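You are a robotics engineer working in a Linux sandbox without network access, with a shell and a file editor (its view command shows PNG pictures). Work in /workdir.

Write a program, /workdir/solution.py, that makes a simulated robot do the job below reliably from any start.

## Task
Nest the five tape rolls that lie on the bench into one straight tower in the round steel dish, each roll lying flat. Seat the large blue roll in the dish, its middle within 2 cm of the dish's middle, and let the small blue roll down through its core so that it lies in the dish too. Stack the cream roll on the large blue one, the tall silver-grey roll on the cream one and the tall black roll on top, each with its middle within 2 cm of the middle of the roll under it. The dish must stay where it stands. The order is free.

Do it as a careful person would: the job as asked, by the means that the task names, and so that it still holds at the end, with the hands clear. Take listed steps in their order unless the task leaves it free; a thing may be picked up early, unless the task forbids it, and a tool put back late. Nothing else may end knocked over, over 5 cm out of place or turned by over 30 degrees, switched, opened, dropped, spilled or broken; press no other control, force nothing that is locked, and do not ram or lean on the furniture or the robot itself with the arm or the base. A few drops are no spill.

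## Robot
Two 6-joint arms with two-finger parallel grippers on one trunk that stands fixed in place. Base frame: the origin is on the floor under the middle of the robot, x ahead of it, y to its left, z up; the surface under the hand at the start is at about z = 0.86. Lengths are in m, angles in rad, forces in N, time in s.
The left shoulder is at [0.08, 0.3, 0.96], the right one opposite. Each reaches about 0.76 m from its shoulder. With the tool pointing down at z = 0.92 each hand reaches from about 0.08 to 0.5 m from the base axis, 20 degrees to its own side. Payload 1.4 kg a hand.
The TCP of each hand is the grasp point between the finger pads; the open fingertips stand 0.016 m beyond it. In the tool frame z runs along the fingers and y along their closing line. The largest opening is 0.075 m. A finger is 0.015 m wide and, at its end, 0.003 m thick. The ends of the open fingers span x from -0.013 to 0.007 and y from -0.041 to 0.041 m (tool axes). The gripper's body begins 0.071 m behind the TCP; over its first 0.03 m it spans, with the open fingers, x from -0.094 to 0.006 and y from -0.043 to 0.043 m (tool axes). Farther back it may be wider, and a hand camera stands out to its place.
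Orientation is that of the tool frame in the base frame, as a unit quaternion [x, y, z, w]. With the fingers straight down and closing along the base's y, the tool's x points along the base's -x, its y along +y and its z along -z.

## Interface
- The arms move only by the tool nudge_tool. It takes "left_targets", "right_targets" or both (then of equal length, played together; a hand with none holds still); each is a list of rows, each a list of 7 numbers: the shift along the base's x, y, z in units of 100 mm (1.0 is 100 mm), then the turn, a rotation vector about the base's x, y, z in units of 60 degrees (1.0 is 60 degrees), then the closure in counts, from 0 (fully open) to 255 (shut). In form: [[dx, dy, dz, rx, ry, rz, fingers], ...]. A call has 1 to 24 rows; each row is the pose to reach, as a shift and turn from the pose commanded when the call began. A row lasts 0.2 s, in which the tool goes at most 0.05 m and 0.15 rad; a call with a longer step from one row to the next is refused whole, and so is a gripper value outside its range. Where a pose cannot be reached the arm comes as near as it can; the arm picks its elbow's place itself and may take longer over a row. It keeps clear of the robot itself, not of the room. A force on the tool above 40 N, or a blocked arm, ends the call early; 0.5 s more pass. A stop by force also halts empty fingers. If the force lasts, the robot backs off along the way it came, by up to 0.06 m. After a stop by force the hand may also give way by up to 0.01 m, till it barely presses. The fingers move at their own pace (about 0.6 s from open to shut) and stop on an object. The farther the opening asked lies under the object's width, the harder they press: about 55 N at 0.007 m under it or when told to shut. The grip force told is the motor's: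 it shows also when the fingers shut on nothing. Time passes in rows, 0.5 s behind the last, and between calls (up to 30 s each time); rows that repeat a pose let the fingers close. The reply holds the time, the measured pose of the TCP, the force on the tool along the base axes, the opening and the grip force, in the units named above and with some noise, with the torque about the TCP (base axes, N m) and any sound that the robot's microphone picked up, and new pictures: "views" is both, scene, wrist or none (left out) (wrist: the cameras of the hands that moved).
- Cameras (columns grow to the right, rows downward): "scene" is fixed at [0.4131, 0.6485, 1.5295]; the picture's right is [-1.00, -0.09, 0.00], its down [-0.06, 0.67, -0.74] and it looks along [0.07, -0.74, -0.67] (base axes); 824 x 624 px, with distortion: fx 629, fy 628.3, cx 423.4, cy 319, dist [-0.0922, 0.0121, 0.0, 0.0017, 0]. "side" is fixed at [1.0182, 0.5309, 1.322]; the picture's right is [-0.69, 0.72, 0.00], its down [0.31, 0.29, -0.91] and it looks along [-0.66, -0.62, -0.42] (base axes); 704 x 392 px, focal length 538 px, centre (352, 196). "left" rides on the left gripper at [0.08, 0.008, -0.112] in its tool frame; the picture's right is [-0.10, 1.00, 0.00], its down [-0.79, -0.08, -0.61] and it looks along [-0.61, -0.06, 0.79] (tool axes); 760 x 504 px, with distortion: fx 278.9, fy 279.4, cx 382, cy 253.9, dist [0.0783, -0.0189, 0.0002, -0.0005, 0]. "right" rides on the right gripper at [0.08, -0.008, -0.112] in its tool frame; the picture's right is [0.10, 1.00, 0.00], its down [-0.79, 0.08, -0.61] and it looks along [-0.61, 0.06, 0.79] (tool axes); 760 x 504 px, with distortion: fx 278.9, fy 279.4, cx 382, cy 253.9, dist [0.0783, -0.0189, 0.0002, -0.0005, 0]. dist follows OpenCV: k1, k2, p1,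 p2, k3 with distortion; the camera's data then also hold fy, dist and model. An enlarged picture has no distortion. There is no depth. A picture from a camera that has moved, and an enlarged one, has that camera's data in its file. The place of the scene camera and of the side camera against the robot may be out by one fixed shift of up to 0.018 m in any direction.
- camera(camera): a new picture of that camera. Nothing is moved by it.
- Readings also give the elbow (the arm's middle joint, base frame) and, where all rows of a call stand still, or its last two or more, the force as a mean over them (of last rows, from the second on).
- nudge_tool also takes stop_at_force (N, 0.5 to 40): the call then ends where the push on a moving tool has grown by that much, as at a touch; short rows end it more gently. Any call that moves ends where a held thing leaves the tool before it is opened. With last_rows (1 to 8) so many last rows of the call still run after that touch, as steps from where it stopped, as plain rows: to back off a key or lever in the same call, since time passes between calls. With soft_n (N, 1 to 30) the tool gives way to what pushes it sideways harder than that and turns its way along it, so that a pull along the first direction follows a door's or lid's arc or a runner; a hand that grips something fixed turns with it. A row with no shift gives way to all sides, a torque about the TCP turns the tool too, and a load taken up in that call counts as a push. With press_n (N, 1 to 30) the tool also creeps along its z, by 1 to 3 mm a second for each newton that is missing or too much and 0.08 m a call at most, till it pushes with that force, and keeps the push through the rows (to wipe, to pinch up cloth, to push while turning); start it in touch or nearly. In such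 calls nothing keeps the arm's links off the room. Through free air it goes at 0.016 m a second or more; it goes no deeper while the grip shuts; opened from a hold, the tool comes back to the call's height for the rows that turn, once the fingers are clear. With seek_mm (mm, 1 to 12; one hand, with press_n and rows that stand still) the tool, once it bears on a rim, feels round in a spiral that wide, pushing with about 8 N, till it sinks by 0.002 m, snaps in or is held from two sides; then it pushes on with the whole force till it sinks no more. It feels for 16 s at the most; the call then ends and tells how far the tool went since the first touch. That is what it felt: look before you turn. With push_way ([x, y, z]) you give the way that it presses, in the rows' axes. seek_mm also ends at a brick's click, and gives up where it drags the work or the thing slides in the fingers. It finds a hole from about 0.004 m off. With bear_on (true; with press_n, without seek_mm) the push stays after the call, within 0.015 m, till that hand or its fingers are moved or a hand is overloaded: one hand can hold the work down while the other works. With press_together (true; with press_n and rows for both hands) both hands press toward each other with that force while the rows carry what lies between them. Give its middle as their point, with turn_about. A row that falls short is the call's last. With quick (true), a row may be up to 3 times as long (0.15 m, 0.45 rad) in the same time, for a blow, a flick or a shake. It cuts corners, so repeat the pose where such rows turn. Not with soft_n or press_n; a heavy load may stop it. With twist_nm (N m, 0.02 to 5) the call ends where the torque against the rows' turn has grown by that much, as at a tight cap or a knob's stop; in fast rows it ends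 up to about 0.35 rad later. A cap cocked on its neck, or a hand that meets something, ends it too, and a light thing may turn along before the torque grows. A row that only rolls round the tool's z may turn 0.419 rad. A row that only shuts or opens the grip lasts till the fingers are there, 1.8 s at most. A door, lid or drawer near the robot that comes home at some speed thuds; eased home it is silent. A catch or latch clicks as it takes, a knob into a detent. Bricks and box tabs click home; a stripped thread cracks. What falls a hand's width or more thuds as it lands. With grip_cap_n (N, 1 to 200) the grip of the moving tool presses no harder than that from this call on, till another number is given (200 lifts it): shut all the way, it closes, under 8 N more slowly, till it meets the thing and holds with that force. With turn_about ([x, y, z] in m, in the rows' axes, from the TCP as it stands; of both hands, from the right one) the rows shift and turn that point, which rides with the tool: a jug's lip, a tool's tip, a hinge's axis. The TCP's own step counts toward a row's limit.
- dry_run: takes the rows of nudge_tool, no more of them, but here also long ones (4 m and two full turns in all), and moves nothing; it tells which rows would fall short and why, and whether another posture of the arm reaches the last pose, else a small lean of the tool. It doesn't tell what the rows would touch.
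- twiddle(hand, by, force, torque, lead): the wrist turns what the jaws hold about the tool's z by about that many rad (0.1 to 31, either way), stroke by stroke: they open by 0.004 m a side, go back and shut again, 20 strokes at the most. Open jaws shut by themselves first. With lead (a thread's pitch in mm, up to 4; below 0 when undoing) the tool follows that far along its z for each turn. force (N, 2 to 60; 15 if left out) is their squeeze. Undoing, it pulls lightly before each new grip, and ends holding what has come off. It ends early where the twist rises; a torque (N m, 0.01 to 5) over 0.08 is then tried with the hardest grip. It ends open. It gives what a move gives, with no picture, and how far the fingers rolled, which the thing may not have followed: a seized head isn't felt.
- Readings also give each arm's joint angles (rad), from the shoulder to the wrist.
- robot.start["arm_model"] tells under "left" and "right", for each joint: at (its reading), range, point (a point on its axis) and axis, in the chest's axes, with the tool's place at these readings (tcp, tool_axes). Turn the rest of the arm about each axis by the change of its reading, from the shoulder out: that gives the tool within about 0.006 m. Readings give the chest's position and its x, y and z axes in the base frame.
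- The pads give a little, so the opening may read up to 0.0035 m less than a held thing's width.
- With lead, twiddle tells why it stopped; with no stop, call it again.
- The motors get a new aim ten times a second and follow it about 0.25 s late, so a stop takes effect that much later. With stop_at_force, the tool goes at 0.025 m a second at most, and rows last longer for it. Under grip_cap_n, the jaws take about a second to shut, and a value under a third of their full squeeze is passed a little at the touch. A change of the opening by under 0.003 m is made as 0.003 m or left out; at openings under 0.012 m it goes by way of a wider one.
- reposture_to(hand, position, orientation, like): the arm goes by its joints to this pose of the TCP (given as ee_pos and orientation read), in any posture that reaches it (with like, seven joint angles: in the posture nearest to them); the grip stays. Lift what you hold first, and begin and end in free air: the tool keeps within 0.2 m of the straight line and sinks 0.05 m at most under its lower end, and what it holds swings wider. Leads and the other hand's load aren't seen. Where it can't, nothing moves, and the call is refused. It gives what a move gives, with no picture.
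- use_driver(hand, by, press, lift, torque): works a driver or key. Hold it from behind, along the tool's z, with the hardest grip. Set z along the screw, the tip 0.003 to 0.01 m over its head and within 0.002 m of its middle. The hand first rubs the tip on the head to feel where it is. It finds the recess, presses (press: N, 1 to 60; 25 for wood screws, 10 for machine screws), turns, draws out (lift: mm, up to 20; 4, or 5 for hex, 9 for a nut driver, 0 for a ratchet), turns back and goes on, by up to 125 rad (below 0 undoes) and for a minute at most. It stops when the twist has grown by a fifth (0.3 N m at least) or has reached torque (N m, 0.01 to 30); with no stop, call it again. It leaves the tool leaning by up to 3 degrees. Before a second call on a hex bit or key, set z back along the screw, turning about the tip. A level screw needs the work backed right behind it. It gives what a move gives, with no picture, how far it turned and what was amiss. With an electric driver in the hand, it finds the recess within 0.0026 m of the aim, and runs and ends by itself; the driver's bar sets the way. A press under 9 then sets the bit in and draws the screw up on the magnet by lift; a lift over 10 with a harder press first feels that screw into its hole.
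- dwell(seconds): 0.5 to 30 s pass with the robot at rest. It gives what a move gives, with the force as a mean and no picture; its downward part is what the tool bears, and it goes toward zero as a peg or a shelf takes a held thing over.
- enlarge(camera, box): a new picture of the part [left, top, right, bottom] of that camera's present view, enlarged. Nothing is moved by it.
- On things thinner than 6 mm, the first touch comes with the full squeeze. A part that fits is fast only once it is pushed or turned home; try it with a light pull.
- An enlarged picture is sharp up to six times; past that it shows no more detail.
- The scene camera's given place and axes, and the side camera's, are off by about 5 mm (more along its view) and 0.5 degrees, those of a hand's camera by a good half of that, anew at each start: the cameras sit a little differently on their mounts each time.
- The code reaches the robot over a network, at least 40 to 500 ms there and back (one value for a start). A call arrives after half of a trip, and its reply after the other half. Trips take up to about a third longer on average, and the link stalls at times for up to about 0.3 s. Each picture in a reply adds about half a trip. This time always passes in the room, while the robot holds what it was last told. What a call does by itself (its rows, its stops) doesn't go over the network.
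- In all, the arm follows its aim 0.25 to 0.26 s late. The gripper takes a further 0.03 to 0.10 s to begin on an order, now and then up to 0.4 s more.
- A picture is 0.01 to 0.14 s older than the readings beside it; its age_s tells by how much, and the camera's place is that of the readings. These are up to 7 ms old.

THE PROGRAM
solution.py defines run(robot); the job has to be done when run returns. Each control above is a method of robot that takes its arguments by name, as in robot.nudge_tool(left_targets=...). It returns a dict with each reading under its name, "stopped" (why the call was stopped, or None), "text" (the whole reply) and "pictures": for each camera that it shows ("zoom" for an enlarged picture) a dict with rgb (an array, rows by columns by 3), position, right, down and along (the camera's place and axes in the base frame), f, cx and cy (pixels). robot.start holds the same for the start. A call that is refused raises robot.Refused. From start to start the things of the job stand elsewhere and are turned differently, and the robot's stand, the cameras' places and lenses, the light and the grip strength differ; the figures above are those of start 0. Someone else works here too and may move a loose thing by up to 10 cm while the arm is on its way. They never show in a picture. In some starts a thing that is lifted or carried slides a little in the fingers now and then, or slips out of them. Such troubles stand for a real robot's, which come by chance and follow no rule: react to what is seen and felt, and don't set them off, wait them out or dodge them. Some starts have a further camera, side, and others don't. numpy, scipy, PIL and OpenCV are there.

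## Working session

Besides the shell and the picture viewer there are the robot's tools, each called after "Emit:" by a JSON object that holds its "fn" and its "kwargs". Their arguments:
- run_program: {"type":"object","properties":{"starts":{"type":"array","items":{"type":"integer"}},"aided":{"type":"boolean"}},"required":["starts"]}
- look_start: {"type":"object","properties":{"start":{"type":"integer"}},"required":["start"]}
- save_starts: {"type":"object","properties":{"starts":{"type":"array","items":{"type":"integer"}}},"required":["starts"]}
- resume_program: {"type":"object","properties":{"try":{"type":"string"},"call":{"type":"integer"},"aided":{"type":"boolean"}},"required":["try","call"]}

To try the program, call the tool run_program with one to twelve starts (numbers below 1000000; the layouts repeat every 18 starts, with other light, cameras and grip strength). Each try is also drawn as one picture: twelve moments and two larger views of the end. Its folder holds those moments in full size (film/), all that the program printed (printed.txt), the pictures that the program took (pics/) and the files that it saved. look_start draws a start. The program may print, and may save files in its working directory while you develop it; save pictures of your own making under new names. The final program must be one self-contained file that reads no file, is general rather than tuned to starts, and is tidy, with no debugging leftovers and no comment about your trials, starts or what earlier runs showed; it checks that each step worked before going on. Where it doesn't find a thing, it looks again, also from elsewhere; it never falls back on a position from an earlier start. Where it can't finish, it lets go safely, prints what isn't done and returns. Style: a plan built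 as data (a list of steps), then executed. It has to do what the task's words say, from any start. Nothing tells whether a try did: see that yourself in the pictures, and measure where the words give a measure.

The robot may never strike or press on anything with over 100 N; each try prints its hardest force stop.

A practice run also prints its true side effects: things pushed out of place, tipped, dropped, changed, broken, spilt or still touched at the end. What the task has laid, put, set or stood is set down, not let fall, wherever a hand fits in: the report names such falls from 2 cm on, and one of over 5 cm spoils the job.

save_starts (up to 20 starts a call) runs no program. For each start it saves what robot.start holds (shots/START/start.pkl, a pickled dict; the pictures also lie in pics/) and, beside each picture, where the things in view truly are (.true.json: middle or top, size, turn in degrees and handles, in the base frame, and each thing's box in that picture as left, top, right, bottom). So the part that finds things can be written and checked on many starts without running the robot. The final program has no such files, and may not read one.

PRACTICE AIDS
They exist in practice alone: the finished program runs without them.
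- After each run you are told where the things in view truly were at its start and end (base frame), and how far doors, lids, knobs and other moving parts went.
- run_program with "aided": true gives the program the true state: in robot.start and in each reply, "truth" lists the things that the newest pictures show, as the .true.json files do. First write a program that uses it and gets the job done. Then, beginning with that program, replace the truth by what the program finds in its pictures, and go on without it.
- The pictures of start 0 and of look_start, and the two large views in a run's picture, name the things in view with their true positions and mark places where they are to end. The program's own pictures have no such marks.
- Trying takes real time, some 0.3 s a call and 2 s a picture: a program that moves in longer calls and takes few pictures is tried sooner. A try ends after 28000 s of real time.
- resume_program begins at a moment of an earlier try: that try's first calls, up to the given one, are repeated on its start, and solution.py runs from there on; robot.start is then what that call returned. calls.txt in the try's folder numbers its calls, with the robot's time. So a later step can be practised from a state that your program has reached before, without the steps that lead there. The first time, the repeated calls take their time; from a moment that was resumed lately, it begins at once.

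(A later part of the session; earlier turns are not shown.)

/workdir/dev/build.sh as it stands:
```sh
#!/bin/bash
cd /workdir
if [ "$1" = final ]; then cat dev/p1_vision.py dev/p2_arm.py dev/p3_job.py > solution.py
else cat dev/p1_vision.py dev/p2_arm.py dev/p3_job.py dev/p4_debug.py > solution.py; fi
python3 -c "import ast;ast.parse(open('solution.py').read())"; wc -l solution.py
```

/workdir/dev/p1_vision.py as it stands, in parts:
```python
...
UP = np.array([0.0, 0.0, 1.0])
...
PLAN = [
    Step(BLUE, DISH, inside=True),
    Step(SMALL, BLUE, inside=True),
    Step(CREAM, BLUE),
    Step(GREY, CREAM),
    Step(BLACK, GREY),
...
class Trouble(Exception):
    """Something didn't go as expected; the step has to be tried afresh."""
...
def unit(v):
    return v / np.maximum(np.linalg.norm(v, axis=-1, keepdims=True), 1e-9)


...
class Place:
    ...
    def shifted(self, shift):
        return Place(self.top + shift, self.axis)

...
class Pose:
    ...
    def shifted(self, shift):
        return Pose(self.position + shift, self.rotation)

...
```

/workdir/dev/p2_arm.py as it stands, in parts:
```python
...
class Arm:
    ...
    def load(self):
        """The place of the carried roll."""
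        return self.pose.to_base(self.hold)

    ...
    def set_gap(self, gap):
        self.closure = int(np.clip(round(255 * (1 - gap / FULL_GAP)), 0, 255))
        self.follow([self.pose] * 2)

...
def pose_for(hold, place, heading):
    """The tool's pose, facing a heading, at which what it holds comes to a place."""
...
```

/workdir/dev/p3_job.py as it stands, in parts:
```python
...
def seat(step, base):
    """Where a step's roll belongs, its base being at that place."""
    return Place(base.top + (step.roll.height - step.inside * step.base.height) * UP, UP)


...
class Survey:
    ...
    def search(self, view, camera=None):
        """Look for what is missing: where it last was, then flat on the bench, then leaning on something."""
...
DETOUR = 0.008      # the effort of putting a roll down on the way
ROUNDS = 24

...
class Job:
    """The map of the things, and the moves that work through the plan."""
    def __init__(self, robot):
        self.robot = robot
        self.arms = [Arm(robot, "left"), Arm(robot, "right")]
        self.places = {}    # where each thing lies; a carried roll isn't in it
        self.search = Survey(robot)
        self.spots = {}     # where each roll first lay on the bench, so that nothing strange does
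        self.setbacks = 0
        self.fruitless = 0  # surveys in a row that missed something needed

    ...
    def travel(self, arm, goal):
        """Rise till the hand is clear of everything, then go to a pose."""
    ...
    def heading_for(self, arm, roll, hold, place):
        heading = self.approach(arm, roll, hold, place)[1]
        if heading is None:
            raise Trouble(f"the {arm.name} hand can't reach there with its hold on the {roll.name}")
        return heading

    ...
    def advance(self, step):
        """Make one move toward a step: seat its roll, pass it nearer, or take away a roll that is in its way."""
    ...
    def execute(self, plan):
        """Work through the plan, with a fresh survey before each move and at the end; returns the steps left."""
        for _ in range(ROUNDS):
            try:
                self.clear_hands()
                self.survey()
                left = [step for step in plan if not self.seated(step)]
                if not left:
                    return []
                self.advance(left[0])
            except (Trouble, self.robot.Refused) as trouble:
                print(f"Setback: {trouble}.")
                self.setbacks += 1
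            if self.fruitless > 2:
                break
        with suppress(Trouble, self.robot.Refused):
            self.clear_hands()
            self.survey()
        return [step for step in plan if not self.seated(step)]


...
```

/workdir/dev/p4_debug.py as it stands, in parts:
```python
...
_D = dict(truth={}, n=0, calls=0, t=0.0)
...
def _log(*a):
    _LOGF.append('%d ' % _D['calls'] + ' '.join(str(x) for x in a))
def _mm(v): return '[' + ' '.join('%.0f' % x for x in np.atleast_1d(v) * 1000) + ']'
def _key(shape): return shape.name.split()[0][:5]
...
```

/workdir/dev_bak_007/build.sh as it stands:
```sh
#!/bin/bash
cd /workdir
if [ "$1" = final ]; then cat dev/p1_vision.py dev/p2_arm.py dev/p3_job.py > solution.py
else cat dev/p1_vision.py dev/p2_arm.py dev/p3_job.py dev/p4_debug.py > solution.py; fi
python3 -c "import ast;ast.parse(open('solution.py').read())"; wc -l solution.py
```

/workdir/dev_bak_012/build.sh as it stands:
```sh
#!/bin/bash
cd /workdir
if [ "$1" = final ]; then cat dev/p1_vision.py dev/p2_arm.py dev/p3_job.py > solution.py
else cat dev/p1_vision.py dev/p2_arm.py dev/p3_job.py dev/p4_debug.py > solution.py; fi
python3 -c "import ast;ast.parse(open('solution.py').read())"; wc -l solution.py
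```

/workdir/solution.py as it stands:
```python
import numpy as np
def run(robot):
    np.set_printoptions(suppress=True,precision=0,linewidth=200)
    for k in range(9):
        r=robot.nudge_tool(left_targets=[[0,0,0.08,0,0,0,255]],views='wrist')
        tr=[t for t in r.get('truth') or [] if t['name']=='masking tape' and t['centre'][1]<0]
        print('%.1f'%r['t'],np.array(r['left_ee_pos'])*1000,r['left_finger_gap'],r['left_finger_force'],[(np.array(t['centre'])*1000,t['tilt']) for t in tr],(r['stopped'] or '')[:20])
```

```bash
cd /workdir && python3 - <<'EOF'
s=open('dev/p3_job.py').read()
s=s.replace("ROUNDS = 24","ROUNDS = 40")
s=s.replace("        self.setbacks = 0\n","        self.setbacks = 0   # in a row\n")
s=s.replace("                self.advance(left[0])\n","                self.advance(left[0])\n                self.setbacks = 0\n")
open('dev/p3_job.py','w').write(s)
open('dev/p5_fault.py','w').write('''

# ======================= FAULT INJECTION (practice only) =======================
_put0 = Job.put
def _put(self, arm, step):
    if 'rng' not in _D:
        _D['rng'] = np.random.default_rng(int(abs(np.sum(self.robot.start['pictures']['scene']['position'])) * 1e4) + _FSEED)
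        _D['victim'] = PLAN[_D['rng'].integers(5)].roll
    if step.roll is _D['victim']:
        _D['victim'] = None
        goal = seat(step, self.places[step.base])
        heading = self.heading_for(arm, arm.roll, arm.hold, goal)
        off = _D['rng'].uniform(0.02, 0.1)
        there = goal.shifted(off * unit((arm.load.top - goal.top) * [1, 1, 0]) + (0.04 + step.inside * step.base.height) * UP)
        self.travel(arm, pose_for(arm.hold, there, heading))
        _log('FAULT', _key(step.roll), _mm(off)); print('FAULT', _key(step.roll), _mm(off))
        roll, arm.roll = arm.roll, None
        arm.set_gap(arm.gap + 0.008); arm.set_gap(0); arm.roll = roll
        raise Trouble('injected drop')
    return _put0(self, arm, step)
Job.put = _put
_FSEED = 0
_run1 = run
def run(robot):
    robot.start['pictures'].pop('side', None)
    _run1(robot)
''')
EOF
dev/build.sh; cat dev/p5_fault.py >> solution.py
```

```text
1231 solution.py
```

Emit:
{"fn": "run_program", "kwargs": {"starts": [29,30,32,33,34,35,36], "aided": true}}

```text
start 29: the program ran to its end; ended at 360 s after 186 calls; force stops 0; side effects: none; picture: runs/019_start29/film.png
truly, at the start (base frame, m): masking tape middle [0.476, -0.229, 0.872], turned -84.0 degrees; screw dish middle [0.529, -0.044, 0.881], turned -158.0 degrees; insulating tape middle [0.667, -0.257, 0.869], turned 119.0 degrees; masking tape middle [0.455, 0.174, 0.872], turned -118.0 degrees; duct tape middle [0.61, 0.28, 0.884], turned -90.0 degrees; duct tape middle [0.587, -0.385, 0.884], turned 104.0 degrees; sponge middle [0.71, 0.33, 0.876]; wire basket middle [0.535, 0.59, 0.897], turned -90.0 degrees; drip tray middle [0.535, 0.59, 0.868], turned -90.0 degrees; drive pulley middle [0.7, 0.135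, 0.867], turned -90.0 degrees; brass gear middle [0.73, 0.19, 0.866], turned -90.0 degrees; 3 x 10 mm flange screw middle [0.735, -0.173, 0.863], turned 41.0 degrees; 3 x 8 mm tapping screw middle [0.717, -0.134, 0.862], turned 15.0 degrees; 3 x 8 mm tapping screw middle [0.702, -0.105, 0.862], turned -12.0 degrees; push rivet middle [0.724, -0.144, 0.863], turned -37.0 degrees; 3 x 8 mm flange screw middle [0.724, -0.132, 0.863], turned 158.0 degrees
truly, at the end (base frame, m): masking tape middle [0.531, -0.048, 0.886], turned -62.0 degrees; screw dish middle [0.529, -0.044, 0.881], turned -158.0 degrees; insulating tape middle [0.533, -0.043, 0.883], turned -53.0 degrees; masking tape middle [0.531, -0.052, 0.911], turned -122.0 degrees; duct tape middle [0.53, -0.054, 0.948], turned -125.0 degrees; duct tape middle [0.525, -0.054, 0.996], turned 145.0 degrees; wire basket middle [0.535, 0.59, 0.897], turned -90.0 degrees; drip tray middle [0.535, 0.59, 0.868], turned -90.0 degrees
truly, parts that move: bath start key slides from 0 (shut) to 2 (open) mm: -0 at the start, -0 to -0 on the way, -0 at the end; bath lid turns from 0 (shut) to 100 (open) degrees: -0 at the start, -0 to -0 on the way, -0 at the end; bath timer turns from -45 (shut) to 45 (open) degrees: 0 at the start, 0 to 0 on the way, 0 at the end
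FAULT small [68]
Setback: injected drop.
Setback: the black roll isn't where it was.
The tower stands in the dish.

start 30: the program ran to its end; ended at 360 s after 174 calls; force stops 0; side effects: none; picture: runs/019_start30/film.png
truly, at the start (base frame, m): masking tape middle [0.471, -0.117, 0.872], turned -9.0 degrees; screw dish middle [0.422, 0.072, 0.881], turned -99.0 degrees; insulating tape middle [0.62, -0.166, 0.869], turned 57.0 degrees; masking tape middle [0.419, 0.242, 0.872], turned -78.0 degrees; duct tape middle [0.508, 0.453, 0.884], turned 146.0 degrees; duct tape middle [0.581, -0.288, 0.884], turned -84.0 degrees; sponge middle [0.66, 0.38, 0.876]; drive pulley middle [0.65, 0.185, 0.867], turned -90.0 degrees; brass gear middle [0.68, 0.24, 0.866], turned -90.0 degrees; stripped tape transport middle [0.665, 0.1, 0.868], turned -87.0 degrees; nylon pinion middle [0.71, 0.175, 0.866], turned -90.0 degrees; 3 x 10 mm flange screw middle [0.685, -0.123, 0.863], turned 41.0 degrees; 3 x 8 mm tapping screw middle [0.694, -0.13, 0.862], turned -37.0 degrees; push rivet middle [0.674, -0.094, 0.863], turned -37.0 degrees; 3 x 8 mm tapping screw middle [0.667, -0.084, 0.862], turned 15.0 degrees; 2.5 x 4 mm tapping screw middle [0.674, -0.09, 0.863], turned -90.0 degrees
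truly, at the end (base frame, m): masking tape middle [0.42, 0.076, 0.886], turned 18.0 degrees; screw dish middle [0.422, 0.072, 0.881], turned -99.0 degrees; insulating tape middle [0.421, 0.072, 0.883], turned 76.0 degrees; masking tape middle [0.419, 0.076, 0.911], turned -85.0 degrees; duct tape middle [0.42, 0.072, 0.948], turned 92.0 degrees; duct tape middle [0.42, 0.073, 0.996], turned -27.0 degrees; felt oil applicator middle [0.43, -0.66, 0.886], turned -90.0 degrees; drive pulley middle [0.65, 0.185, 0.867], turned -90.0 degrees; sponge middle [0.66, 0.38, 0.876]; wire basket middle [0.485, 0.64, 0.897], turned -90.0 degrees; drip tray middle [0.485, 0.64, 0.868], turned -90.0 degrees; brass gear middle [0.68, 0.24, 0.866], turned -90.0 degrees
truly, parts that move: input selector turns from -55 (shut) to 55 (open) degrees: -55 at the start, -55 to -55 on the way, -55 at the end; bath start key slides from 0 (shut) to 2 (open) mm: -0 at the start, -0 to -0 on the way, -0 at the end; bath timer turns from -45 (shut) to 45 (open) degrees: 0 at the start, 0 to 0 on the way, 0 at the end; bath lid turns from 0 (shut) to 100 (open) degrees: -0 at the start, -0 to -0 on the way, -0 at the end; joint yoke turns from -40 (shut) to 40 (open) degrees: 2.2 at the start, 2.2 to 2.2 on the way, 2.2 at the end
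FAULT small [61]
Setback: injected drop.
The tower stands in the dish.

start 32: the program ran to its end; ended at 628 s after 262 calls; force stops 0; side effects: dish was pushed out of place; picture: runs/019_start32/film.png
truly, at the start (base frame, m): masking tape middle [0.523, -0.142, 0.872], turned -132.0 degrees; screw dish middle [0.564, 0.087, 0.881], turned 41.0 degrees; insulating tape middle [0.693, -0.155, 0.869], turned -63.0 degrees; masking tape middle [0.508, 0.271, 0.872], turned 7.0 degrees; duct tape middle [0.66, 0.33, 0.884], turned -90.0 degrees; duct tape middle [0.713, -0.306, 0.884], turned -147.0 degrees; sponge middle [0.76, 0.38, 0.876]; drive pulley middle [0.75, 0.185, 0.867], turned -90.0 degrees; felt oil applicator middle [0.53, -0.66, 0.886], turned -90.0 degrees; wire basket middle [0.585, 0.64, 0.897], turned -90.0 degrees; brass gear middle [0.78, 0.24, 0.866], turned -90.0 degrees; drip tray middle [0.585, 0.64, 0.868], turned -90.0 degrees; stripped tape transport middle [0.765, 0.1, 0.868], turned -87.0 degrees; 3 x 10 mm flange screw middle [0.785, -0.123, 0.863], turned 41.0 degrees; 3 x 8 mm tapping screw middle [0.767, -0.084, 0.862], turned 15.0 degrees; push rivet middle [0.774, -0.094, 0.863], turned -37.0 degrees
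truly, at the end (base frame, m): masking tape middle [0.584, -0.067, 0.886], turned -129.0 degrees; screw dish middle [0.584, -0.064, 0.881], turned 44.0 degrees; insulating tape middle [0.59, -0.066, 0.883], turned -46.0 degrees; masking tape middle [0.51, 0.268, 0.872], turned 12.0 degrees; duct tape middle [0.66, 0.33, 0.884], turned -90.0 degrees; duct tape middle [0.713, -0.306, 0.884], turned -147.0 degrees
truly, parts that move: input selector turns from -55 (shut) to 55 (open) degrees: -55 at the start, -55 to -55 on the way, -55 at the end; bath start key slides from 0 (shut) to 2 (open) mm: -0 at the start, -0 to -0 on the way, -0 at the end
Setback: the cream roll isn't where it was.
Setback: the left hand can't reach there with its hold on the cream roll.
Setback: the large blue roll isn't where it was.
Setback: the dish is nowhere to be seen.
Setback: the dish is nowhere to be seen.
Setback: the dish is nowhere to be seen.
Not done: the large blue roll isn't seated in the dish.
Not done: the small blue roll isn't seated in the large blue roll.
Not done: the cream roll isn't seated on the large blue roll.
Not done: the silver-grey roll isn't seated on the cream roll.
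Not done: the black roll isn't seated on the silver-grey roll.

start 33: the program ran to its end; ended at 413 s after 190 calls; force stops 0; side effects: none; picture: runs/019_start33/film.png
truly, at the start (base frame, m): masking tape middle [0.491, -0.175, 0.872], turned 6.0 degrees; screw dish middle [0.471, 0.006, 0.881], turned 69.0 degrees; insulating tape middle [0.644, -0.048, 0.869], turned -29.0 degrees; masking tape middle [0.482, 0.179, 0.872], turned 90.0 degrees; duct tape middle [0.548, 0.342, 0.884], turned -82.0 degrees; duct tape middle [0.684, -0.396, 0.884], turned 21.0 degrees; sponge middle [0.71, 0.33, 0.876]; wire basket middle [0.535, 0.59, 0.897], turned -90.0 degrees; drip tray middle [0.535, 0.59, 0.868], turned -90.0 degrees; drive pulley middle [0.7, 0.135, 0.867], turned -90.0 degrees; brass gear middle [0.73, 0.19, 0.866], turned -90.0 degrees; 3 x 10 mm flange screw middle [0.735, -0.173, 0.863], turned 41.0 degrees; push rivet middle [0.724, -0.144, 0.863], turned -37.0 degrees; 3 x 8 mm flange screw middle [0.724, -0.132, 0.863], turned 158.0 degrees; bath start key middle [0.698, 0.515, 0.901], slid to -0.0 (shut 0.0, open 0.002); 3 x 6 mm countersunk screw middle [0.698, -0.073, 0.862], turned 124.0 degrees
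truly, at the end (base frame, m): masking tape middle [0.475, 0.005, 0.886], turned 39.0 degrees; screw dish middle [0.471, 0.006, 0.881], turned 69.0 degrees; insulating tape middle [0.473, 0.012, 0.883], turned -23.0 degrees; masking tape middle [0.476, 0.002, 0.911], turned 56.0 degrees; duct tape middle [0.476, 0.001, 0.948], turned -123.0 degrees; duct tape middle [0.476, 0.001, 0.996], turned 94.0 degrees; wire basket middle [0.535, 0.59, 0.897], turned -90.0 degrees; drip tray middle [0.535, 0.59, 0.868], turned -90.0 degrees
truly, parts that move: bath start key slides from 0 (shut) to 2 (open) mm: -0 at the start, -0 to -0 on the way, -0 at the end; bath lid turns from 0 (shut) to 100 (open) degrees: -0 at the start, -0 to -0 on the way, -0 at the end; bath timer turns from -45 (shut) to 45 (open) degrees: 0 at the start, 0 to 0 on the way, 0 at the end; input selector turns from -55 (shut) to 55 (open) degrees: -55 at the start, -55 to -55 on the way, -55 at the end; test key slides from 0 (shut) to 2 (open) mm: -0 at the start, -0 to -0 on the way, -0 at the end; volume knob turns from -135 (shut) to 135 (open) degrees: -135 at the start, -135 to -135 on the way, -135 at the end
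FAULT large [91]
Setback: injected drop.
Setback: the large blue roll isn't where it was.
The tower stands in the dish.

start 34: the program ran to its end; ended at 643 s after 222 calls; force stops 0; side effects: duct tape tipped; duct tape was dropped, not set down; picture: runs/019_start34/film.png
truly, at the start (base frame, m): masking tape middle [0.404, -0.252, 0.872], turned 56.0 degrees; screw dish middle [0.413, 0.069, 0.881], turned -17.0 degrees; insulating tape middle [0.483, -0.085, 0.869], turned -2.0 degrees; masking tape middle [0.4, 0.23, 0.872], turned -90.0 degrees; duct tape middle [0.478, 0.393, 0.884], turned -61.0 degrees; duct tape middle [0.568, -0.261, 0.884], turned -39.0 degrees; sponge middle [0.61, 0.38, 0.876]; drive pulley middle [0.6, 0.185, 0.867], turned -90.0 degrees; brass gear middle [0.63, 0.24, 0.866], turned -90.0 degrees; nylon pinion middle [0.66, 0.175, 0.866], turned -90.0 degrees; 3 x 10 mm flange screw middle [0.635, -0.123, 0.863], turned 41.0 degrees; stripped tape transport middle [0.615, 0.1, 0.868], turned -87.0 degrees; push rivet middle [0.624, -0.094, 0.863], turned -37.0 degrees; 2.5 x 4 mm tapping screw middle [0.631, -0.099, 0.863], turned -90.0 degrees; 2.5 x 4 mm tapping screw middle [0.624, -0.09, 0.863], turned -90.0 degrees; 3 x 8 mm tapping screw middle [0.617, -0.084, 0.862], turned 15.0 degrees
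truly, at the end (base frame, m): masking tape middle [0.409, 0.072, 0.886], turned 93.0 degrees; screw dish middle [0.413, 0.069, 0.881], turned -17.0 degrees; insulating tape middle [0.413, 0.07, 0.883], turned 16.0 degrees; masking tape middle [0.41, 0.066, 0.911], turned -144.0 degrees; duct tape middle [0.411, 0.063, 0.948], turned -107.0 degrees; duct tape middle [0.452, -0.023, 0.918], turned 30.0 degrees; sponge middle [0.61, 0.38, 0.876]; drive pulley middle [0.6, 0.185, 0.867], turned -90.0 degrees; wire basket middle [0.435, 0.64, 0.897], turned -90.0 degrees; drip tray middle [0.435, 0.64, 0.868], turned -90.0 degrees; brass gear middle [0.63, 0.24, 0.866], turned -90.0 degrees; felt oil applicator middle [0.38, -0.66, 0.886], turned -90.0 degrees; 3 x 10 mm flange screw middle [0.635, -0.123, 0.863], turned 41.0 degrees; stripped tape transport middle [0.615, 0.1, 0.868], turned -87.0 degrees
truly, parts that move: input selector turns from -55 (shut) to 55 (open) degrees: -55 at the start, -55 to -55 on the way, -55 at the end; bath start key slides from 0 (shut) to 2 (open) mm: -0 at the start, -0 to -0 on the way, -0 at the end; bath lid turns from 0 (shut) to 100 (open) degrees: -0 at the start, -0 to -0 on the way, -0 at the end; dryer door turns from 0 (shut) to 110 (open) degrees: 0 at the start, 0 to 0 on the way, 0 at the end; bath timer turns from -45 (shut) to 45 (open) degrees: 0 at the start, 0 to 0 on the way, 0 at the end; test key slides from 0 (shut) to 2 (open) mm: -0 at the start, -0 to -0 on the way, -0 at the end; outer nylon roller turns from 0 (shut) to 360 (open) degrees: 0 at the start, 0 to 0 on the way, 0 at the end
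FAULT black [47]
Setback: injected drop.
Setback: the black roll is nowhere to be seen.
Setback: the black roll is nowhere to be seen.
Setback: the black roll is nowhere to be seen.
Not done: the black roll isn't seated on the silver-grey roll.

start 35: the program ran to its end; ended at 428 s after 186 calls; force stops 0; side effects: none; picture: runs/019_start35/film.png
truly, at the start (base frame, m): masking tape middle [0.462, -0.255, 0.872], turned 172.0 degrees; screw dish middle [0.491, 0.01, 0.881], turned 19.0 degrees; insulating tape middle [0.643, -0.167, 0.869], turned -5.0 degrees; masking tape middle [0.464, 0.214, 0.872], turned -94.0 degrees; duct tape middle [0.61, 0.28, 0.884], turned -90.0 degrees; duct tape middle [0.62, -0.343, 0.884], turned -168.0 degrees; sponge middle [0.71, 0.33, 0.876]; wire basket middle [0.535, 0.59, 0.897], turned -90.0 degrees; drip tray middle [0.535, 0.59, 0.868], turned -90.0 degrees; drive pulley middle [0.7, 0.135, 0.867], turned -90.0 degrees; brass gear middle [0.73, 0.19, 0.866], turned -90.0 degrees; bath start key middle [0.698, 0.515, 0.901], slid to -0.0 (shut 0.0, open 0.002); nylon pinion middle [0.76, 0.125, 0.866], turned -90.0 degrees; stripped tape transport middle [0.715, 0.05, 0.868], turned -87.0 degrees; bath timer middle [0.692, 0.61, 0.895], turned to 0.0 degrees (shut -45.0, open 45.0); 3 x 8 mm tapping screw middle [0.702, -0.105, 0.862], turned -12.0 degrees
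truly, at the end (base frame, m): masking tape middle [0.489, 0.013, 0.886], turned -156.0 degrees; screw dish middle [0.491, 0.01, 0.881], turned 19.0 degrees; insulating tape middle [0.491, 0.012, 0.883], turned 34.0 degrees; masking tape middle [0.487, 0.013, 0.911], turned -99.0 degrees; duct tape middle [0.485, 0.013, 0.948], turned -123.0 degrees; duct tape middle [0.485, 0.014, 0.996], turned -126.0 degrees; wire basket middle [0.535, 0.59, 0.897], turned -90.0 degrees; drip tray middle [0.535, 0.59, 0.868], turned -90.0 degrees
truly, parts that move: bath start key slides from 0 (shut) to 2 (open) mm: -0 at the start, -0 to -0 on the way, -0 at the end; bath timer turns from -45 (shut) to 45 (open) degrees: 0 at the start, 0 to 0 on the way, 0 at the end
FAULT small [51]
Setback: injected drop.
Setback: the small blue roll isn't where it was.
The tower stands in the dish.

start 36: the program ran to its end; ended at 379 s after 189 calls; force stops 0; side effects: duct tape tipped; picture: runs/019_start36/film.png
truly, at the start (base frame, m): masking tape middle [0.469, -0.22, 0.872], turned -84.0 degrees; screw dish middle [0.529, 0.066, 0.881], turned -74.0 degrees; insulating tape middle [0.649, -0.248, 0.869], turned -144.0 degrees; masking tape middle [0.466, 0.264, 0.872], turned -89.0 degrees; duct tape middle [0.61, 0.28, 0.884], turned -90.0 degrees; duct tape middle [0.542, -0.375, 0.884], turned -81.0 degrees; 3 x 10 mm flange screw middle [0.735, -0.173, 0.863], turned 41.0 degrees; push rivet middle [0.724, -0.144, 0.863], turned -37.0 degrees; wire basket middle [0.535, 0.59, 0.897], turned -90.0 degrees; drip tray middle [0.535, 0.59, 0.868], turned -90.0 degrees; thin panel nut middle [0.739, -0.148, 0.861], turned -72.0 degrees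; 3 x 6 mm countersunk screw middle [0.698, -0.073, 0.862], turned 124.0 degrees; 3 x 8 mm tapping screw middle [0.706, -0.075, 0.862], turned -160.0 degrees; 3.5 x 8 mm mushroom head screw middle [0.749, -0.153, 0.863], turned -58.0 degrees; 3 x 6 mm tapping screw middle [0.703, -0.066, 0.862], turned -22.0 degrees; 3.5 x 10 mm tapping screw middle [0.717, -0.079, 0.862], turned 167.0 degrees
truly, at the end (base frame, m): masking tape middle [0.53, 0.068, 0.886], turned -58.0 degrees; screw dish middle [0.529, 0.066, 0.881], turned -74.0 degrees; insulating tape middle [0.534, 0.067, 0.883], turned -99.0 degrees; masking tape middle [0.53, 0.065, 0.911], turned -111.0 degrees; duct tape middle [0.531, 0.065, 0.948], turned -112.0 degrees; duct tape middle [0.535, 0.064, 0.996], turned 13.0 degrees; wire basket middle [0.535, 0.59, 0.897], turned -90.0 degrees; drip tray middle [0.535, 0.59, 0.868], turned -90.0 degrees
truly, parts that move: input selector turns from -55 (shut) to 55 (open) degrees: -55 at the start, -55 to -55 on the way, -55 at the end; volume knob turns from -135 (shut) to 135 (open) degrees: -135 at the start, -135 to -135 on the way, -135 at the end; test key slides from 0 (shut) to 2 (open) mm: -0 at the start, -0 to -0 on the way, -0 at the end
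Setback: the large blue roll isn't where it was.
FAULT black [63]
Setback: injected drop.
The tower stands in the dish.
```

```bash
cd /workdir && awk '$1>=68 && $1<=150' runs/019_start32/log.txt | grep -v "fit#.*\(silve\|black\)" | sed 's/ ax \[[^]]*\]//; s/left hand out of reach, approached as far as the arm can/OOR/' | cut -c1-170 | head -120
```

```text
68   move r 5 ask [2 1 -13] got [1 1 -19] z908 F6 gap 14.8/255  
69   move r 5 ask [1 -0 -12] got [2 1 -9] z899 F5 gap 14.8/255  
69 RELEASE right  0.007
70   move r 6 ask [0 0 -8] got [3 2 -0] z899 F8 gap 14.8/255  
71 TRUE drop2>2 t1>3 n1 slid5
72   move r 5 ask [0 0 0] got [0 0 1] z899 F1 gap 21.6/181  
73   move r 9 ask [0 0 42] got [-3 -4 25] z924 F3 gap 21.6/181  
73 CLEAR_HANDS
74   move r 12 ask [-12 -10 70] got [-10 -9 65] z989 F2 gap 21.6/181  
75   move r 24 ask [-275 -374 -16] got [-274 -374 -2] z987 F5 gap 21.6/181  
76   move r 5 ask [-11 -16 0] got [-12 -16 0] z987 F3 gap 21.6/181  
76 SURVEY
78   fit#53 dish* e0.95 c0.8 m2.3 OK d [-4 11 -11] err [-8 15 -11] T[564 87 902] t0
81   fit#56 large* e0.97 c1.0 m6.8 OK d [-1 -2 4] err [-3 1 3] T[564 84 898] t0
82   fit#57 small* e0.93 c1.0 m5.8 OK d [0 -7 7] err [-2 -1 6] T[570 84 892] t0
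83   fit#58 cream e0.95 c1.0 m7.9 OK d [-2 6 -6] err [-5 7 -5] T[508 271 884] t0
83    -> {'dish': '[560 90 902]', 'black': '[707 -299 908]', 'silve': '[656 331 908]', 'large': '[560 89 898]', 'small': '[566 89 892]', 'cream': '[505 272 885]'}
83 ROUTE cream 
83    -> left pitch 30 hold [-3 -46 3] effort [11] to [560 89 923]
83 PICK left cream 
84   move l 5 ask [0 0 0] got [-3 1 -1] z971 F2 gap 38.0/126  
85   move l 16 ask [239 19 -27] got [234 18 -26] z944 F2 gap 38.0/126  
86   move l 6 ask [0 0 0] got [0 0 0] z944 F3 gap 38.0/126  
86   fit#59 cream e0.95 c1.0 m8.5 OK d [-3 5 1] err [-6 5 1] T[508 271 884] t0
87   move l 6 ask [15 4 -31] got [16 3 -26] z919 F2 gap 38.0/126  
87   fit#60 cream e0.00 c0.0 m-0.0 NO d [0 0 0] err [-32 54 1] T[535 221 884] t0
87 TROUBLE the cream roll isn't where it was
87 CLEAR_HANDS
88   move l 9 ask [0 0 70] got [-0 0 55] z974 F5 gap 38.0/126  
89   move l 17 ask [-252 -21 -9] got [-249 -20 0] z974 F2 gap 38.0/126  
89 SURVEY
91   fit#61 dish* e0.94 c0.7 m2.2 OK d [-5 14 -14] err [-9 18 -14] T[564 87 902] t0
94   fit#64 large* e0.97 c1.0 m6.7 OK d [1 -3 3] err [-3 2 3] T[564 84 898] t0
95   fit#65 small* e0.93 c1.0 m5.8 OK d [2 -5 6] err [-2 -1 5] T[570 84 892] t0
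96   fit#66 cream e0.00 c0.0 m-0.0 NO d [0 0 0] err [-32 54 1] T[535 221 884] t0
97   fit#67 cream e0.89 c1.0 m6.2 OK d [-1 4 -4] err [-5 6 -4] T[535 221 884] t0
97    -> {'dish': '[560 90 902]', 'silve': '[656 331 908]', 'black': '[707 -299 908]', 'large': '[560 89 898]', 'small': '[566 89 892]', 'cream': '[532 223 885]'}
97 ROUTE cream 
97    -> left pitch 30 hold [-3 -46 3] effort [11] to [560 89 923]
97 PICK left cream 
98   move l 5 ask [0 0 0] got [-0 0 -0] z974 F1 gap 38.0/126  
99   move l 18 ask [269 -31 -29] got [263 -27 -28] z946 F5 gap 38.0/126  
100   move l 6 ask [0 0 0] got [0 -0 0] z946 F6 gap 38.0/126  
100   fit#68 cream e0.94 c1.0 m8.4 OK d [-2 1 -1] err [-5 2 -0] T[535 221 884] t0
101   move l 7 ask [18 -6 -33] got [18 -6 -31] z916 F4 gap 38.0/126  
101   fit#69 cream e0.91 c1.0 m7.4 OK d [-0 0 -0] err [-5 2 0] T[535 221 884] t0
102   move l 6 ask [-1 0 -35] got [3 -1 -31] z884 F2 gap 38.0/126  
102   fit#70 cream e0.89 c0.8 m5.4 OK d [-0 0 0] err [-5 2 1] T[535 221 884] t0
103   move l 4 ask [-5 2 -3] got [-4 0 -6] z878 F2 gap 38.0/126  
103   fit#71 cream e0.89 c0.8 m5.1 OK d [0 1 -0] err [-5 4 0] T[535 221 884] t0
104   move l 5 ask [0 0 0] got [-0 0 -0] z878 F1 gap 17.6/255  
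105   move l 7 ask [0 0 40] got [-6 0 22] z900 F3 gap 17.2/255  
105   fit#72 cream e0.92 c0.7 m5.0 OK d [-3 -1 1] err [-5 4 1] T[525 219 908] t3 hold [-3 -46 -2] [29.9  1.1]
105 PUT left cream
106   move l 9 ask [0 0 42] got [2 0 42] z943 F3 gap 15.2/255  
107   move l 14 ask [5 -181 13] got [4 -180 22] z964 F7 gap 15.2/255  
108   move l 6 ask [0 0 0] got [0 -0 0] z964 F7 gap 15.2/255  
108   fit#73 cream e0.88 c0.6 m4.2 OK d [3 1 -10] err [-7 3 2] T[550 40 959] t10 hold [-0 -46 8] [21.1 -1.8]
108   fit#74 large* e0.90 c1.0 m3.3 OK d [-3 -1 5] err [-7 4 5] T[564 84 898] t0
108 LET_DOWN left  0.1243 
109   move l 10 ask [2 50 -2] got [4 48 2] z967 F6 gap 15.2/255  
109   fit#75 cream e0.92 c0.7 m5.0 OK d [0 -0 0] err [-2 8 -3] T[551 84 963] t1 hold [-1 -46 8] [21.2 -1.7]
110   move l 5 ask [3 0 -11] got [2 0 -9] z958 F6 gap 15.2/255  
110   fit#76 cream e0.92 c0.5 m4.1 OK d [0 -0 -0] err [-2 7 -4] T[553 85 954] t0 hold [-1 -46 8] [21.1 -1.7]
111   move l 4 ask [1 -0 -2] got [2 0 -3] z955 F4 gap 15.2/255  
111   fit#77 cream e0.92 c0.7 m4.9 OK d [-0 -1 -1] err [-2 6 -4] T[555 85 951] t0 hold [-0 -47 9] [21.1 -1.4]
112   move l 4 ask [-1 0 0] got [-1 1 -8] z947 F3 gap 15.2/255  
112   fit#78 cream e0.92 c0.6 m4.6 OK d [-0 0 1] err [-2 6 -3] T[554 86 942] t1 hold [-1 -46 8] [21.2 -1.4]
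113   move l 4 ask [1 -1 -0] got [0 -1 -4] z943 F4 gap 15.2/255  
113   fit#79 cream e0.92 c0.5 m4.3 OK d [-1 1 1] err [-3 7 -2] T[554 86 938] t0 hold [-0 -45 8] [21.1 -1.6]
114   move l 4 ask [1 -1 -0] got [2 -1 2] z945 F12 gap 15.2/255  
114   fit#80 cream e0.92 c0.6 m4.8 OK d [-0 -0 -0] err [-3 6 -2] T[556 85 940] t0 hold [-0 -46 8] [21.5 -1.7]
115   move l 4 ask [1 -0 -0] got [0 0 2] z947 F3 gap 15.2/255  
115   fit#81 cream e0.91 c0.7 m4.8 OK d [1 -0 -0] err [-3 6 -3] T[557 85 944] t1 hold [-0 -46 8] [21.4 -1.7]
116   move l 4 ask [0 -0 0] got [1 -1 3] z950 F5 gap 15.2/255  
116   fit#82 cream e0.93 c0.6 m4.6 OK d [-0 -0 0] err [-3 6 -3] T[558 85 946] t1 hold [-1 -46 8] [21.1 -1.5]
117   move l 4 ask [-3 1 0] got [-2 1 2] z951 F7 gap 15.2/255  
117   fit#83 cream e0.92 c0.6 m4.7 OK d [0 -0 -1] err [-2 6 -3] T[555 86 948] t0 hold [-0 -46 8] [21.1 -1.4]
118   move l 4 ask [-0 -0 0] got [-0 -0 3] z954 F1 gap 15.2/255  
118   fit#84 cream e0.93 c0.6 m4.9 OK d [1 -0 0] err [-2 5 -3] T[555 86 950] t0 hold [-1 -46 9] [21.  -1.3]
119   move l 4 ask [-0 0 0] got [-1 0 -2] z952 F2 gap 15.2/255  
119   fit#85 cream e0.92 c0.6 m4.6 OK d [-0 0 -0] err [-2 6 -4] T[554 86 948] t0 hold [-1 -46 9] [20.9 -1.2]
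120   move l 4 ask [0 0 0] got [1 -0 3] z956 F6 gap 15.2/255  
120   fit#86 cream e0.92 c0.7 m4.9 OK d [0 0 0] err [-2 6 -3] T[555 86 951] t0 hold [-1 -46 9] [21.3 -1.3]
121   move l 4 ask [-0 0 -0] got [0 0 -2] z953 F2 gap 15.2/255  
121   fit#87 cream e0.91 c0.7 m4.9 OK d [-0 -0 -0] err [-3 6 -4] T[555 86 950] t0 hold [-1 -46 9] [21.3 -1.3]
122   move l 4 ask [-0 -0 -0] got [-0 0 -6] z947 F1 gap 15.2/255  
122   fit#88 cream e0.92 c0.4 m3.9 OK d [-0 0 0] err [-3 4 -3] T[555 88 942] t0 hold [-1 -46 8] [21.3 -1.3]
123   move l 4 ask [0 -1 -0] got [-0 0 -4] z944 F2 gap 15.2/255  
123   fit#89 cream e0.93 c0.6 m4.6 OK d [-1 1 1] err [-4 5 -3] T[555 88 940] t0 hold [-0 -45 8] [21.3 -1.4]
124   move l 4 ask [1 -1 -0] got [1 -1 1] z944 F4 gap 15.2/255  
124   fit#90 cream e0.92 c0.6 m4.6 OK d [-0 -0 -0] err [-4 5 -2] T[556 87 940] t1 hold [-0 -45 8] [21.4 -1.5]
125   move l 4 ask [2 -1 -0] got [3 -2 6] z951 F8 gap 15.2/255  
125   fit#91 cream e0.93 c0.6 m4.8 OK d [0 -1 -0] err [-3 5 -3] T[558 85 948] t2 hold [-0 -46 8] [21.  -1.5]
126   move l 4 ask [-2 2 1] got [-2 1 -2] z949 F1 gap 15.2/255  
126   fit#92 cream e0.92 c0.6 m4.5 OK d [0 0 -0] err [-3 5 -3] T[556 86 944] t0 hold [-0 -46 8] [21.2 -1.3]
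127   move l 4 ask [-1 0 -0] got [-1 1 -5] z944 F7 gap 15.2/255  
127   fit#93 cream e0.92 c0.6 m4.5 OK d [-1 0 0] err [-3 7 -2] T[554 86 940] t0 hold [-0 -46 8] [21.2 -1.3]
128   move l 4 ask [1 -1 -0] got [2 -1 1] z946 F13 gap 15.2/255  
128   fit#94 cream e0.91 c0.7 m4.7 OK d [0 0 -0] err [-3 7 -3] T[556 85 942] t0 hold [-0 -45 8] [21.5 -1.3]
129   move l 4 ask [1 -1 0] got [-0 -0 -0] z945 F3 gap 15.2/255  
129   fit#95 cream e0.91 c0.7 m4.7 OK d [0 -0 -0] err [-3 6 -3] T[556 85 942] t0 hold [-0 -45 8] [21.4 -1.3]
130   move l 4 ask [-1 0 0] got [-1 1 -1] z944 F14 gap 15.2/255  
130   fit#96 cream e0.92 c0.4 m3.6 OK d [-0 0 0] err [-4 5 -2] T[556 87 940] t1 hold [-0 -45 8] [21.5 -1.4]
131   move l 4 ask [-0 -0 -0] got [-0 -0 -0] z944 F5 gap 15.2/255  
131   fit#97 cream e0.91 c0.6 m4.4 OK d [-0 -0 0] err [-4 5 -3] T[556 87 940] t1 hold [-0 -45 8] [21.1 -1.3]
132   move l 4 ask [0 0 -0] got [-0 1 -0] z943 F5 gap 15.2/255  
132   fit#98 cream e0.92 c0.7 m4.9 OK d [-0 0 0] err [-3 6 -3] T[555 86 940] t0 hold [-0 -45 8] [21.5 -1.2]
132 TROUBLE the left hand can't reach there with its hold on the cream roll
132 CLEAR_HANDS
132 PUT_DOWN left 
133   move l 9 ask [-6 2 13] got [-5 1 10] z953 F3 gap 15.2/255  
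134   move l 14 ask [-33 179 -26] got [-33 178 -20] z932 F5 gap 15.2/255  
135   move l 6 ask [0 0 0] got [-0 0 0] z932 F5 gap 15.2/255  
135   fit#99 cream e0.93 c0.9 m6.0 OK d [0 -1 -0] err [-3 5 -4] T[508 265 930] t1 hold [-0 -46 8] [20.5 -1.2]
135 LET_DOWN left  -0.0633
136   move l 5 ask [0 2 -13] got [1 1 -5] z928 F2 gap 15.2/255  
136   fit#100 cream e0.93 c0.9 m5.9 OK d [0 -0 0] err [-2 5 -4] T[509 266 926] t1 hold [-1 -46 8] [20.5 -1.3]
137   move l 5 ask [-1 1 -13] got [-1 1 -9] z918 F6 gap 15.2/255  
137   fit#101 cream e0.92 c0.9 m6.0 OK d [-0 0 -0] err [-3 6 -4] T[508 266 916] t0 hold [-0 -46 8] [20.6 -1.4]
```

```bash
cd /workdir && awk '$1>=138 && $1<=205' runs/019_start32/log.txt | grep -v "fit#.*\(silve\|black\)" | sed 's/ ax \[[^]]*\]//; s/left hand out of reach, approached as far as the arm can/OOR/' | cut -c1-150 | head -75
```

```text
138   move l 5 ask [0 0 -13] got [-0 1 -15] z903 F1 gap 15.2/255  
138   fit#102 cream e0.91 c0.9 m5.7 OK d [0 0 0] err [-2 6 -4] T[507 267 900] t1 hold [-0 -46 8] [20.7 -1.5]
139   move l 5 ask [1 -1 -13] got [1 -0 -12] z891 F2 gap 15.2/255  
139   fit#103 cream e0.93 c0.9 m6.0 OK d [-0 -0 -0] err [-4 5 -4] T[509 267 888] t0 hold [-0 -46 8] [20.9 -1.4]
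139 RELEASE left  0.014
140   move l 6 ask [0 0 -8] got [1 0 -3] z888 F3 gap 15.2/255  
141 TRUE drop2>0 t0>0 n1 slid1
142   move l 5 ask [0 0 0] got [-0 -0 0] z888 F1 gap 29.2/156  
143   move l 9 ask [0 0 44] got [0 -1 29] z918 F5 gap 29.2/156  
144   move l 9 ask [0 0 70] got [0 -0 78] z995 F6 gap 29.2/156  
145   move l 17 ask [-257 -17 -25] got [-255 -19 -24] z972 F3 gap 29.2/156  
145 SURVEY
147   fit#104 dish* e0.95 c0.7 m2.2 OK d [-5 14 -14] err [-9 18 -14] T[564 87 902] t0
150   fit#107 large* e0.97 c1.0 m6.7 OK d [1 -3 3] err [-3 2 3] T[564 84 898] t0
151   fit#108 small* e0.93 c1.0 m5.8 OK d [2 -6 6] err [-2 -1 6] T[570 84 892] t0
152   fit#109 cream e0.95 c1.0 m7.9 OK d [-2 2 -6] err [-5 7 -5] T[509 267 884] t0
152    -> {'dish': '[560 90 902]', 'silve': '[656 331 908]', 'black': '[707 -299 908]', 'large': '[560 89 898]', 'small': '[566 89 892]', 'cream': '[5
152 ROUTE cream 
152    -> left pitch 35 hold [-3 -46 3] effort [12] to [560 89 923]
152 PICK left cream 
153   move l 5 ask [0 0 0] got [-1 -0 -0] z971 F1 gap 38.4/126  
154   move l 16 ask [239 17 -22] got [233 17 -23] z949 F5 gap 38.4/126  
155   move l 6 ask [0 0 0] got [0 0 0] z949 F4 gap 38.4/126  
155   fit#110 cream e0.94 c1.0 m8.4 OK d [1 4 -5] err [-2 5 -5] T[509 267 884] t0
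156   move l 7 ask [21 3 -36] got [26 5 -30] z918 F2 gap 38.4/126  
156   fit#111 cream e0.92 c1.0 m7.9 OK d [0 0 -1] err [-2 6 -0] T[509 267 884] t0
157   move l 4 ask [-5 -1 -7] got [-2 -1 -6] z912 F2 gap 38.4/126  
157   fit#112 cream e0.91 c0.9 m6.9 OK d [-0 -0 1] err [-2 5 1] T[509 267 884] t0
158   move l 6 ask [-3 -1 -32] got [-5 -1 -35] z877 F2 gap 38.4/126  
158   fit#113 cream e0.89 c1.0 m5.5 OK d [0 -1 -0] err [-2 4 0] T[509 267 884] t0
159   move l 5 ask [0 0 0] got [2 -0 0] z877 F1 gap 17.2/255  
160   move l 7 ask [0 0 40] got [-8 0 23] z900 F4 gap 17.2/255  
160   fit#114 cream e0.91 c0.9 m5.6 OK d [-5 1 1] err [-2 6 1] T[496 267 908] t3 hold [-2 -46 -2] [34.5  0.4]
160 PUT left cream
161   move l 9 ask [0 0 9] got [1 -0 10] z910 F4 gap 17.2/255  
162   move l 17 ask [56 -242 45] got [58 -234 54] z964 F3 gap 15.6/255  
163   move l 6 ask [0 0 0] got [0 -0 0] z964 F4 gap 15.6/255  
163   fit#115 cream e0.00 c0.0 m-0.0 NO d [0 0 0] err [-10 4 27] T[548 37 944] t16
163   fit#116 cream e0.89 c0.8 m5.5 OK d [4 -1 -16] err [-5 3 1] T[548 37 944] t16 hold [9 -46 22] [ 27. -11.]
163   fit#117 large* e0.00 c0.0 m-0.0 NO d [0 0 0] err [12 52 -46] T[548 37 944] t16
163 TROUBLE the large blue roll isn't where it was
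163 CLEAR_HANDS
163 PUT_DOWN left 
164   move l 9 ask [0 0 25] got [2 -2 25] z990 F8 gap 15.6/255  
165   move l 17 ask [-51 240 -60] got [-52 238 -61] z929 F2 gap 15.6/255  
166   move l 6 ask [0 0 0] got [-0 0 -0] z929 F2 gap 15.6/255  
166   fit#118 cream e0.93 c0.8 m6.0 OK d [0 1 1] err [-3 5 2] T[508 265 918] t0 hold [8 -45 21] [ 26.4 -11. ]
166 LET_DOWN left  -0.0633
167   move l 5 ask [1 2 -13] got [1 1 -8] z921 F1 gap 15.6/255  
167   fit#119 cream e0.92 c0.9 m6.5 OK d [-0 -0 -0] err [-2 5 1] T[508 266 912] t1 hold [8 -45 21] [ 26.5 -11. ]
168   move l 5 ask [-0 1 -13] got [-1 -0 -12] z909 F2 gap 15.6/255  
168   fit#120 cream e0.92 c0.9 m6.3 OK d [0 0 0] err [-2 5 2] T[507 266 900] t0 hold [8 -45 21] [ 26.6 -10.9]
169   move l 5 ask [1 1 -13] got [1 1 -13] z896 F2 gap 15.2/255  
169   fit#121 cream e0.94 c0.9 m6.7 OK d [-0 0 1] err [-2 5 2] T[508 267 888] t2 hold [8 -45 20] [26.6 -9. ]
170   move l 4 ask [-0 -0 -5] got [1 -1 -1] z895 F5 gap 15.2/255  
170   fit#122 cream e0.93 c1.0 m6.7 OK d [0 0 0] err [-3 3 2] T[510 268 886] t1 hold [8 -45 20] [26.6 -8.9]
170 RELEASE left  0.014
171   move l 6 ask [0 0 -8] got [0 0 -0] z894 F9 gap 15.2/255  
172 TRUE drop0>0 t1>1 n1 slid0
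173   move l 5 ask [0 0 0] got [-0 0 1] z895 F1 gap 29.2/156  
174   move l 9 ask [0 0 51] got [-1 0 28] z923 F3 gap 29.2/156  
175   move l 9 ask [0 0 70] got [1 0 76] z999 F4 gap 29.2/156  
176   move l 17 ask [-258 -20 -34] got [-255 -22 -31] z968 F3 gap 29.2/156  
176 SURVEY
178   fit#123 dish* e0.00 c0.0 m-0.0 NO d [0 0 0] err [-24 154 0] T[584 -64 902] t0
181   fit#126 large e0.00 c0.0 m-0.0 NO d [0 0 0] err [-24 156 -0] T[584 -67 898] t0
182   fit#127 small e0.00 c0.0 m-0.0 NO d [0 0 0] err [-24 155 -1] T[590 -66 892] t0
183   fit#128 cream e0.95 c1.0 m7.9 OK d [-2 4 -5] err [-5 7 -5] T[510 268 884] t0
184   fit#129 large e0.94 c1.0 m8.1 OK d [0 -2 2] err [-5 5 1] T[584 -67 898] t0
184   fit#130 small e0.78 c1.0 m2.1 OK d [14 -140 -17] err [-10 15 9] T[590 -66 892] t0
185   fit#131 small e0.82 c1.0 m2.3 OK d [1 1 -4] err [-9 15 5] T[590 -66 892] t0
186   move l 9 ask [81 57 87] got [79 58 87] z1054 F3 gap 29.2/156  
187   move l 6 ask [0 0 0] got [0 0 0] z1054 F4 gap 29.2/156  
187   fit#132 dish* e0.00 c0.0 m-0.0 NO d [0 0 0] err [-24 154 0] T[584 -64 902] t0
188   move l 11 ask [-4 -139 1] got [-9 -137 -1] z1053 F4 gap 29.2/156  
```

```bash
cd /workdir && cat > dev/t_slide.py <<'EOF'
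import sys,re,glob,numpy as np
H={'large':(56,25),'cream':(56,25),'small':(31,19),'silve':(57.5,48),'black':(57.5,48)}
for run in sys.argv[1:]:
  for d in sorted(glob.glob('/workdir/runs/'+run)):
    prev=None; moves=[]
    for l in open(d+'/log.txt'):
        w=l.split()
        if len(w)<2: continue
        if w[1]=='PICK': prev=None
        if w[1]=='move': moves.append(w[3]+':'+re.search(r'ask (\[.*?\])',l)[1].replace(' ',',')+'g'+re.search(r'gap (.*?)/',l)[1])
        m=re.search(r'fit#\d+ (\S+) .*hold \[(.*?)\] \[(.*?)\]',l)
        if m:
            top=np.array(m[2].split(),float); p,r=np.radians(np.array(m[3].split(),float)); ax=np.array([-np.sin(p),np.sin(r),-np.cos(p)])
            if prev is not None:
                dz=-(top-prev[0])@prev[1]; t=np.arccos(min(1,ax@prev[1]/np.linalg.norm(ax)/np.linalg.norm(prev[1])))
                if dz+H[m[1]][0]*np.sin(t)>9: print(d[-11:],w[0],m[1],'down %.0f tilt %.0f low %.0f'%(dz,np.degrees(t),dz+H[m[1]][0]*np.sin(t)),*[x for x in moves if '0,0,0]' not in x.replace('-0','0')][-3:])
            prev=(top,ax); moves=[]
EOF
python3 dev/t_slide.py '008_*' '009_*' '012_*' '016_*' '017_*' '019_*'
```

```text
/008_start1 32 large down 20 tilt 6 low 26 4:[-2,2,0]g15.1Traceback (most recent call last):
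  File "/workdir/dev/t_slide.py", line 16, in <module>
    if dz+H[m[1]][0]*np.sin(t)>9: print(d[-11:],w[0],m[1],'down %.0f tilt %.0f low %.0f'%(dz,np.degrees(t),dz+H[m[1]][0]*np.sin(t)),*[x for x in moves if '0,0,0]' not in x.replace('-0','0')][-3:])
          ~^^^^^^
KeyError: 'small*'
```

```bash
cd /workdir && sed -i "s/fit#\\\\d+ (\\\\S+) /fit#\\\\d+ ([a-z]+)\\\\*? /" dev/t_slide.py && python3 dev/t_slide.py '008_*' '009_*' '012_*' '016_*' '017_*' '019_*' | cut -c1-150
```

```text
/008_start1 32 large down 20 tilt 6 low 26 4:[-2,2,0]g15.1
/009_start7 19 large down 8 tilt 2 low 10 21:[13,328,58]g15.0
/009_start7 72 cream down 7 tilt 3 low 11 4:[0,0,10]g16.3 12:[40,-151,46]g15.7
019_start32 108 cream down 10 tilt 9 low 19 9:[0,0,42]g15.2 14:[5,-181,13]g15.2
019_start32 163 cream down 26 tilt 13 low 39 9:[0,0,9]g17.2 17:[56,-242,45]g15.6
019_start33 122 cream down 5 tilt 5 low 10 9:[0,0,19]g17.1 11:[35,-122,31]g16.0
```

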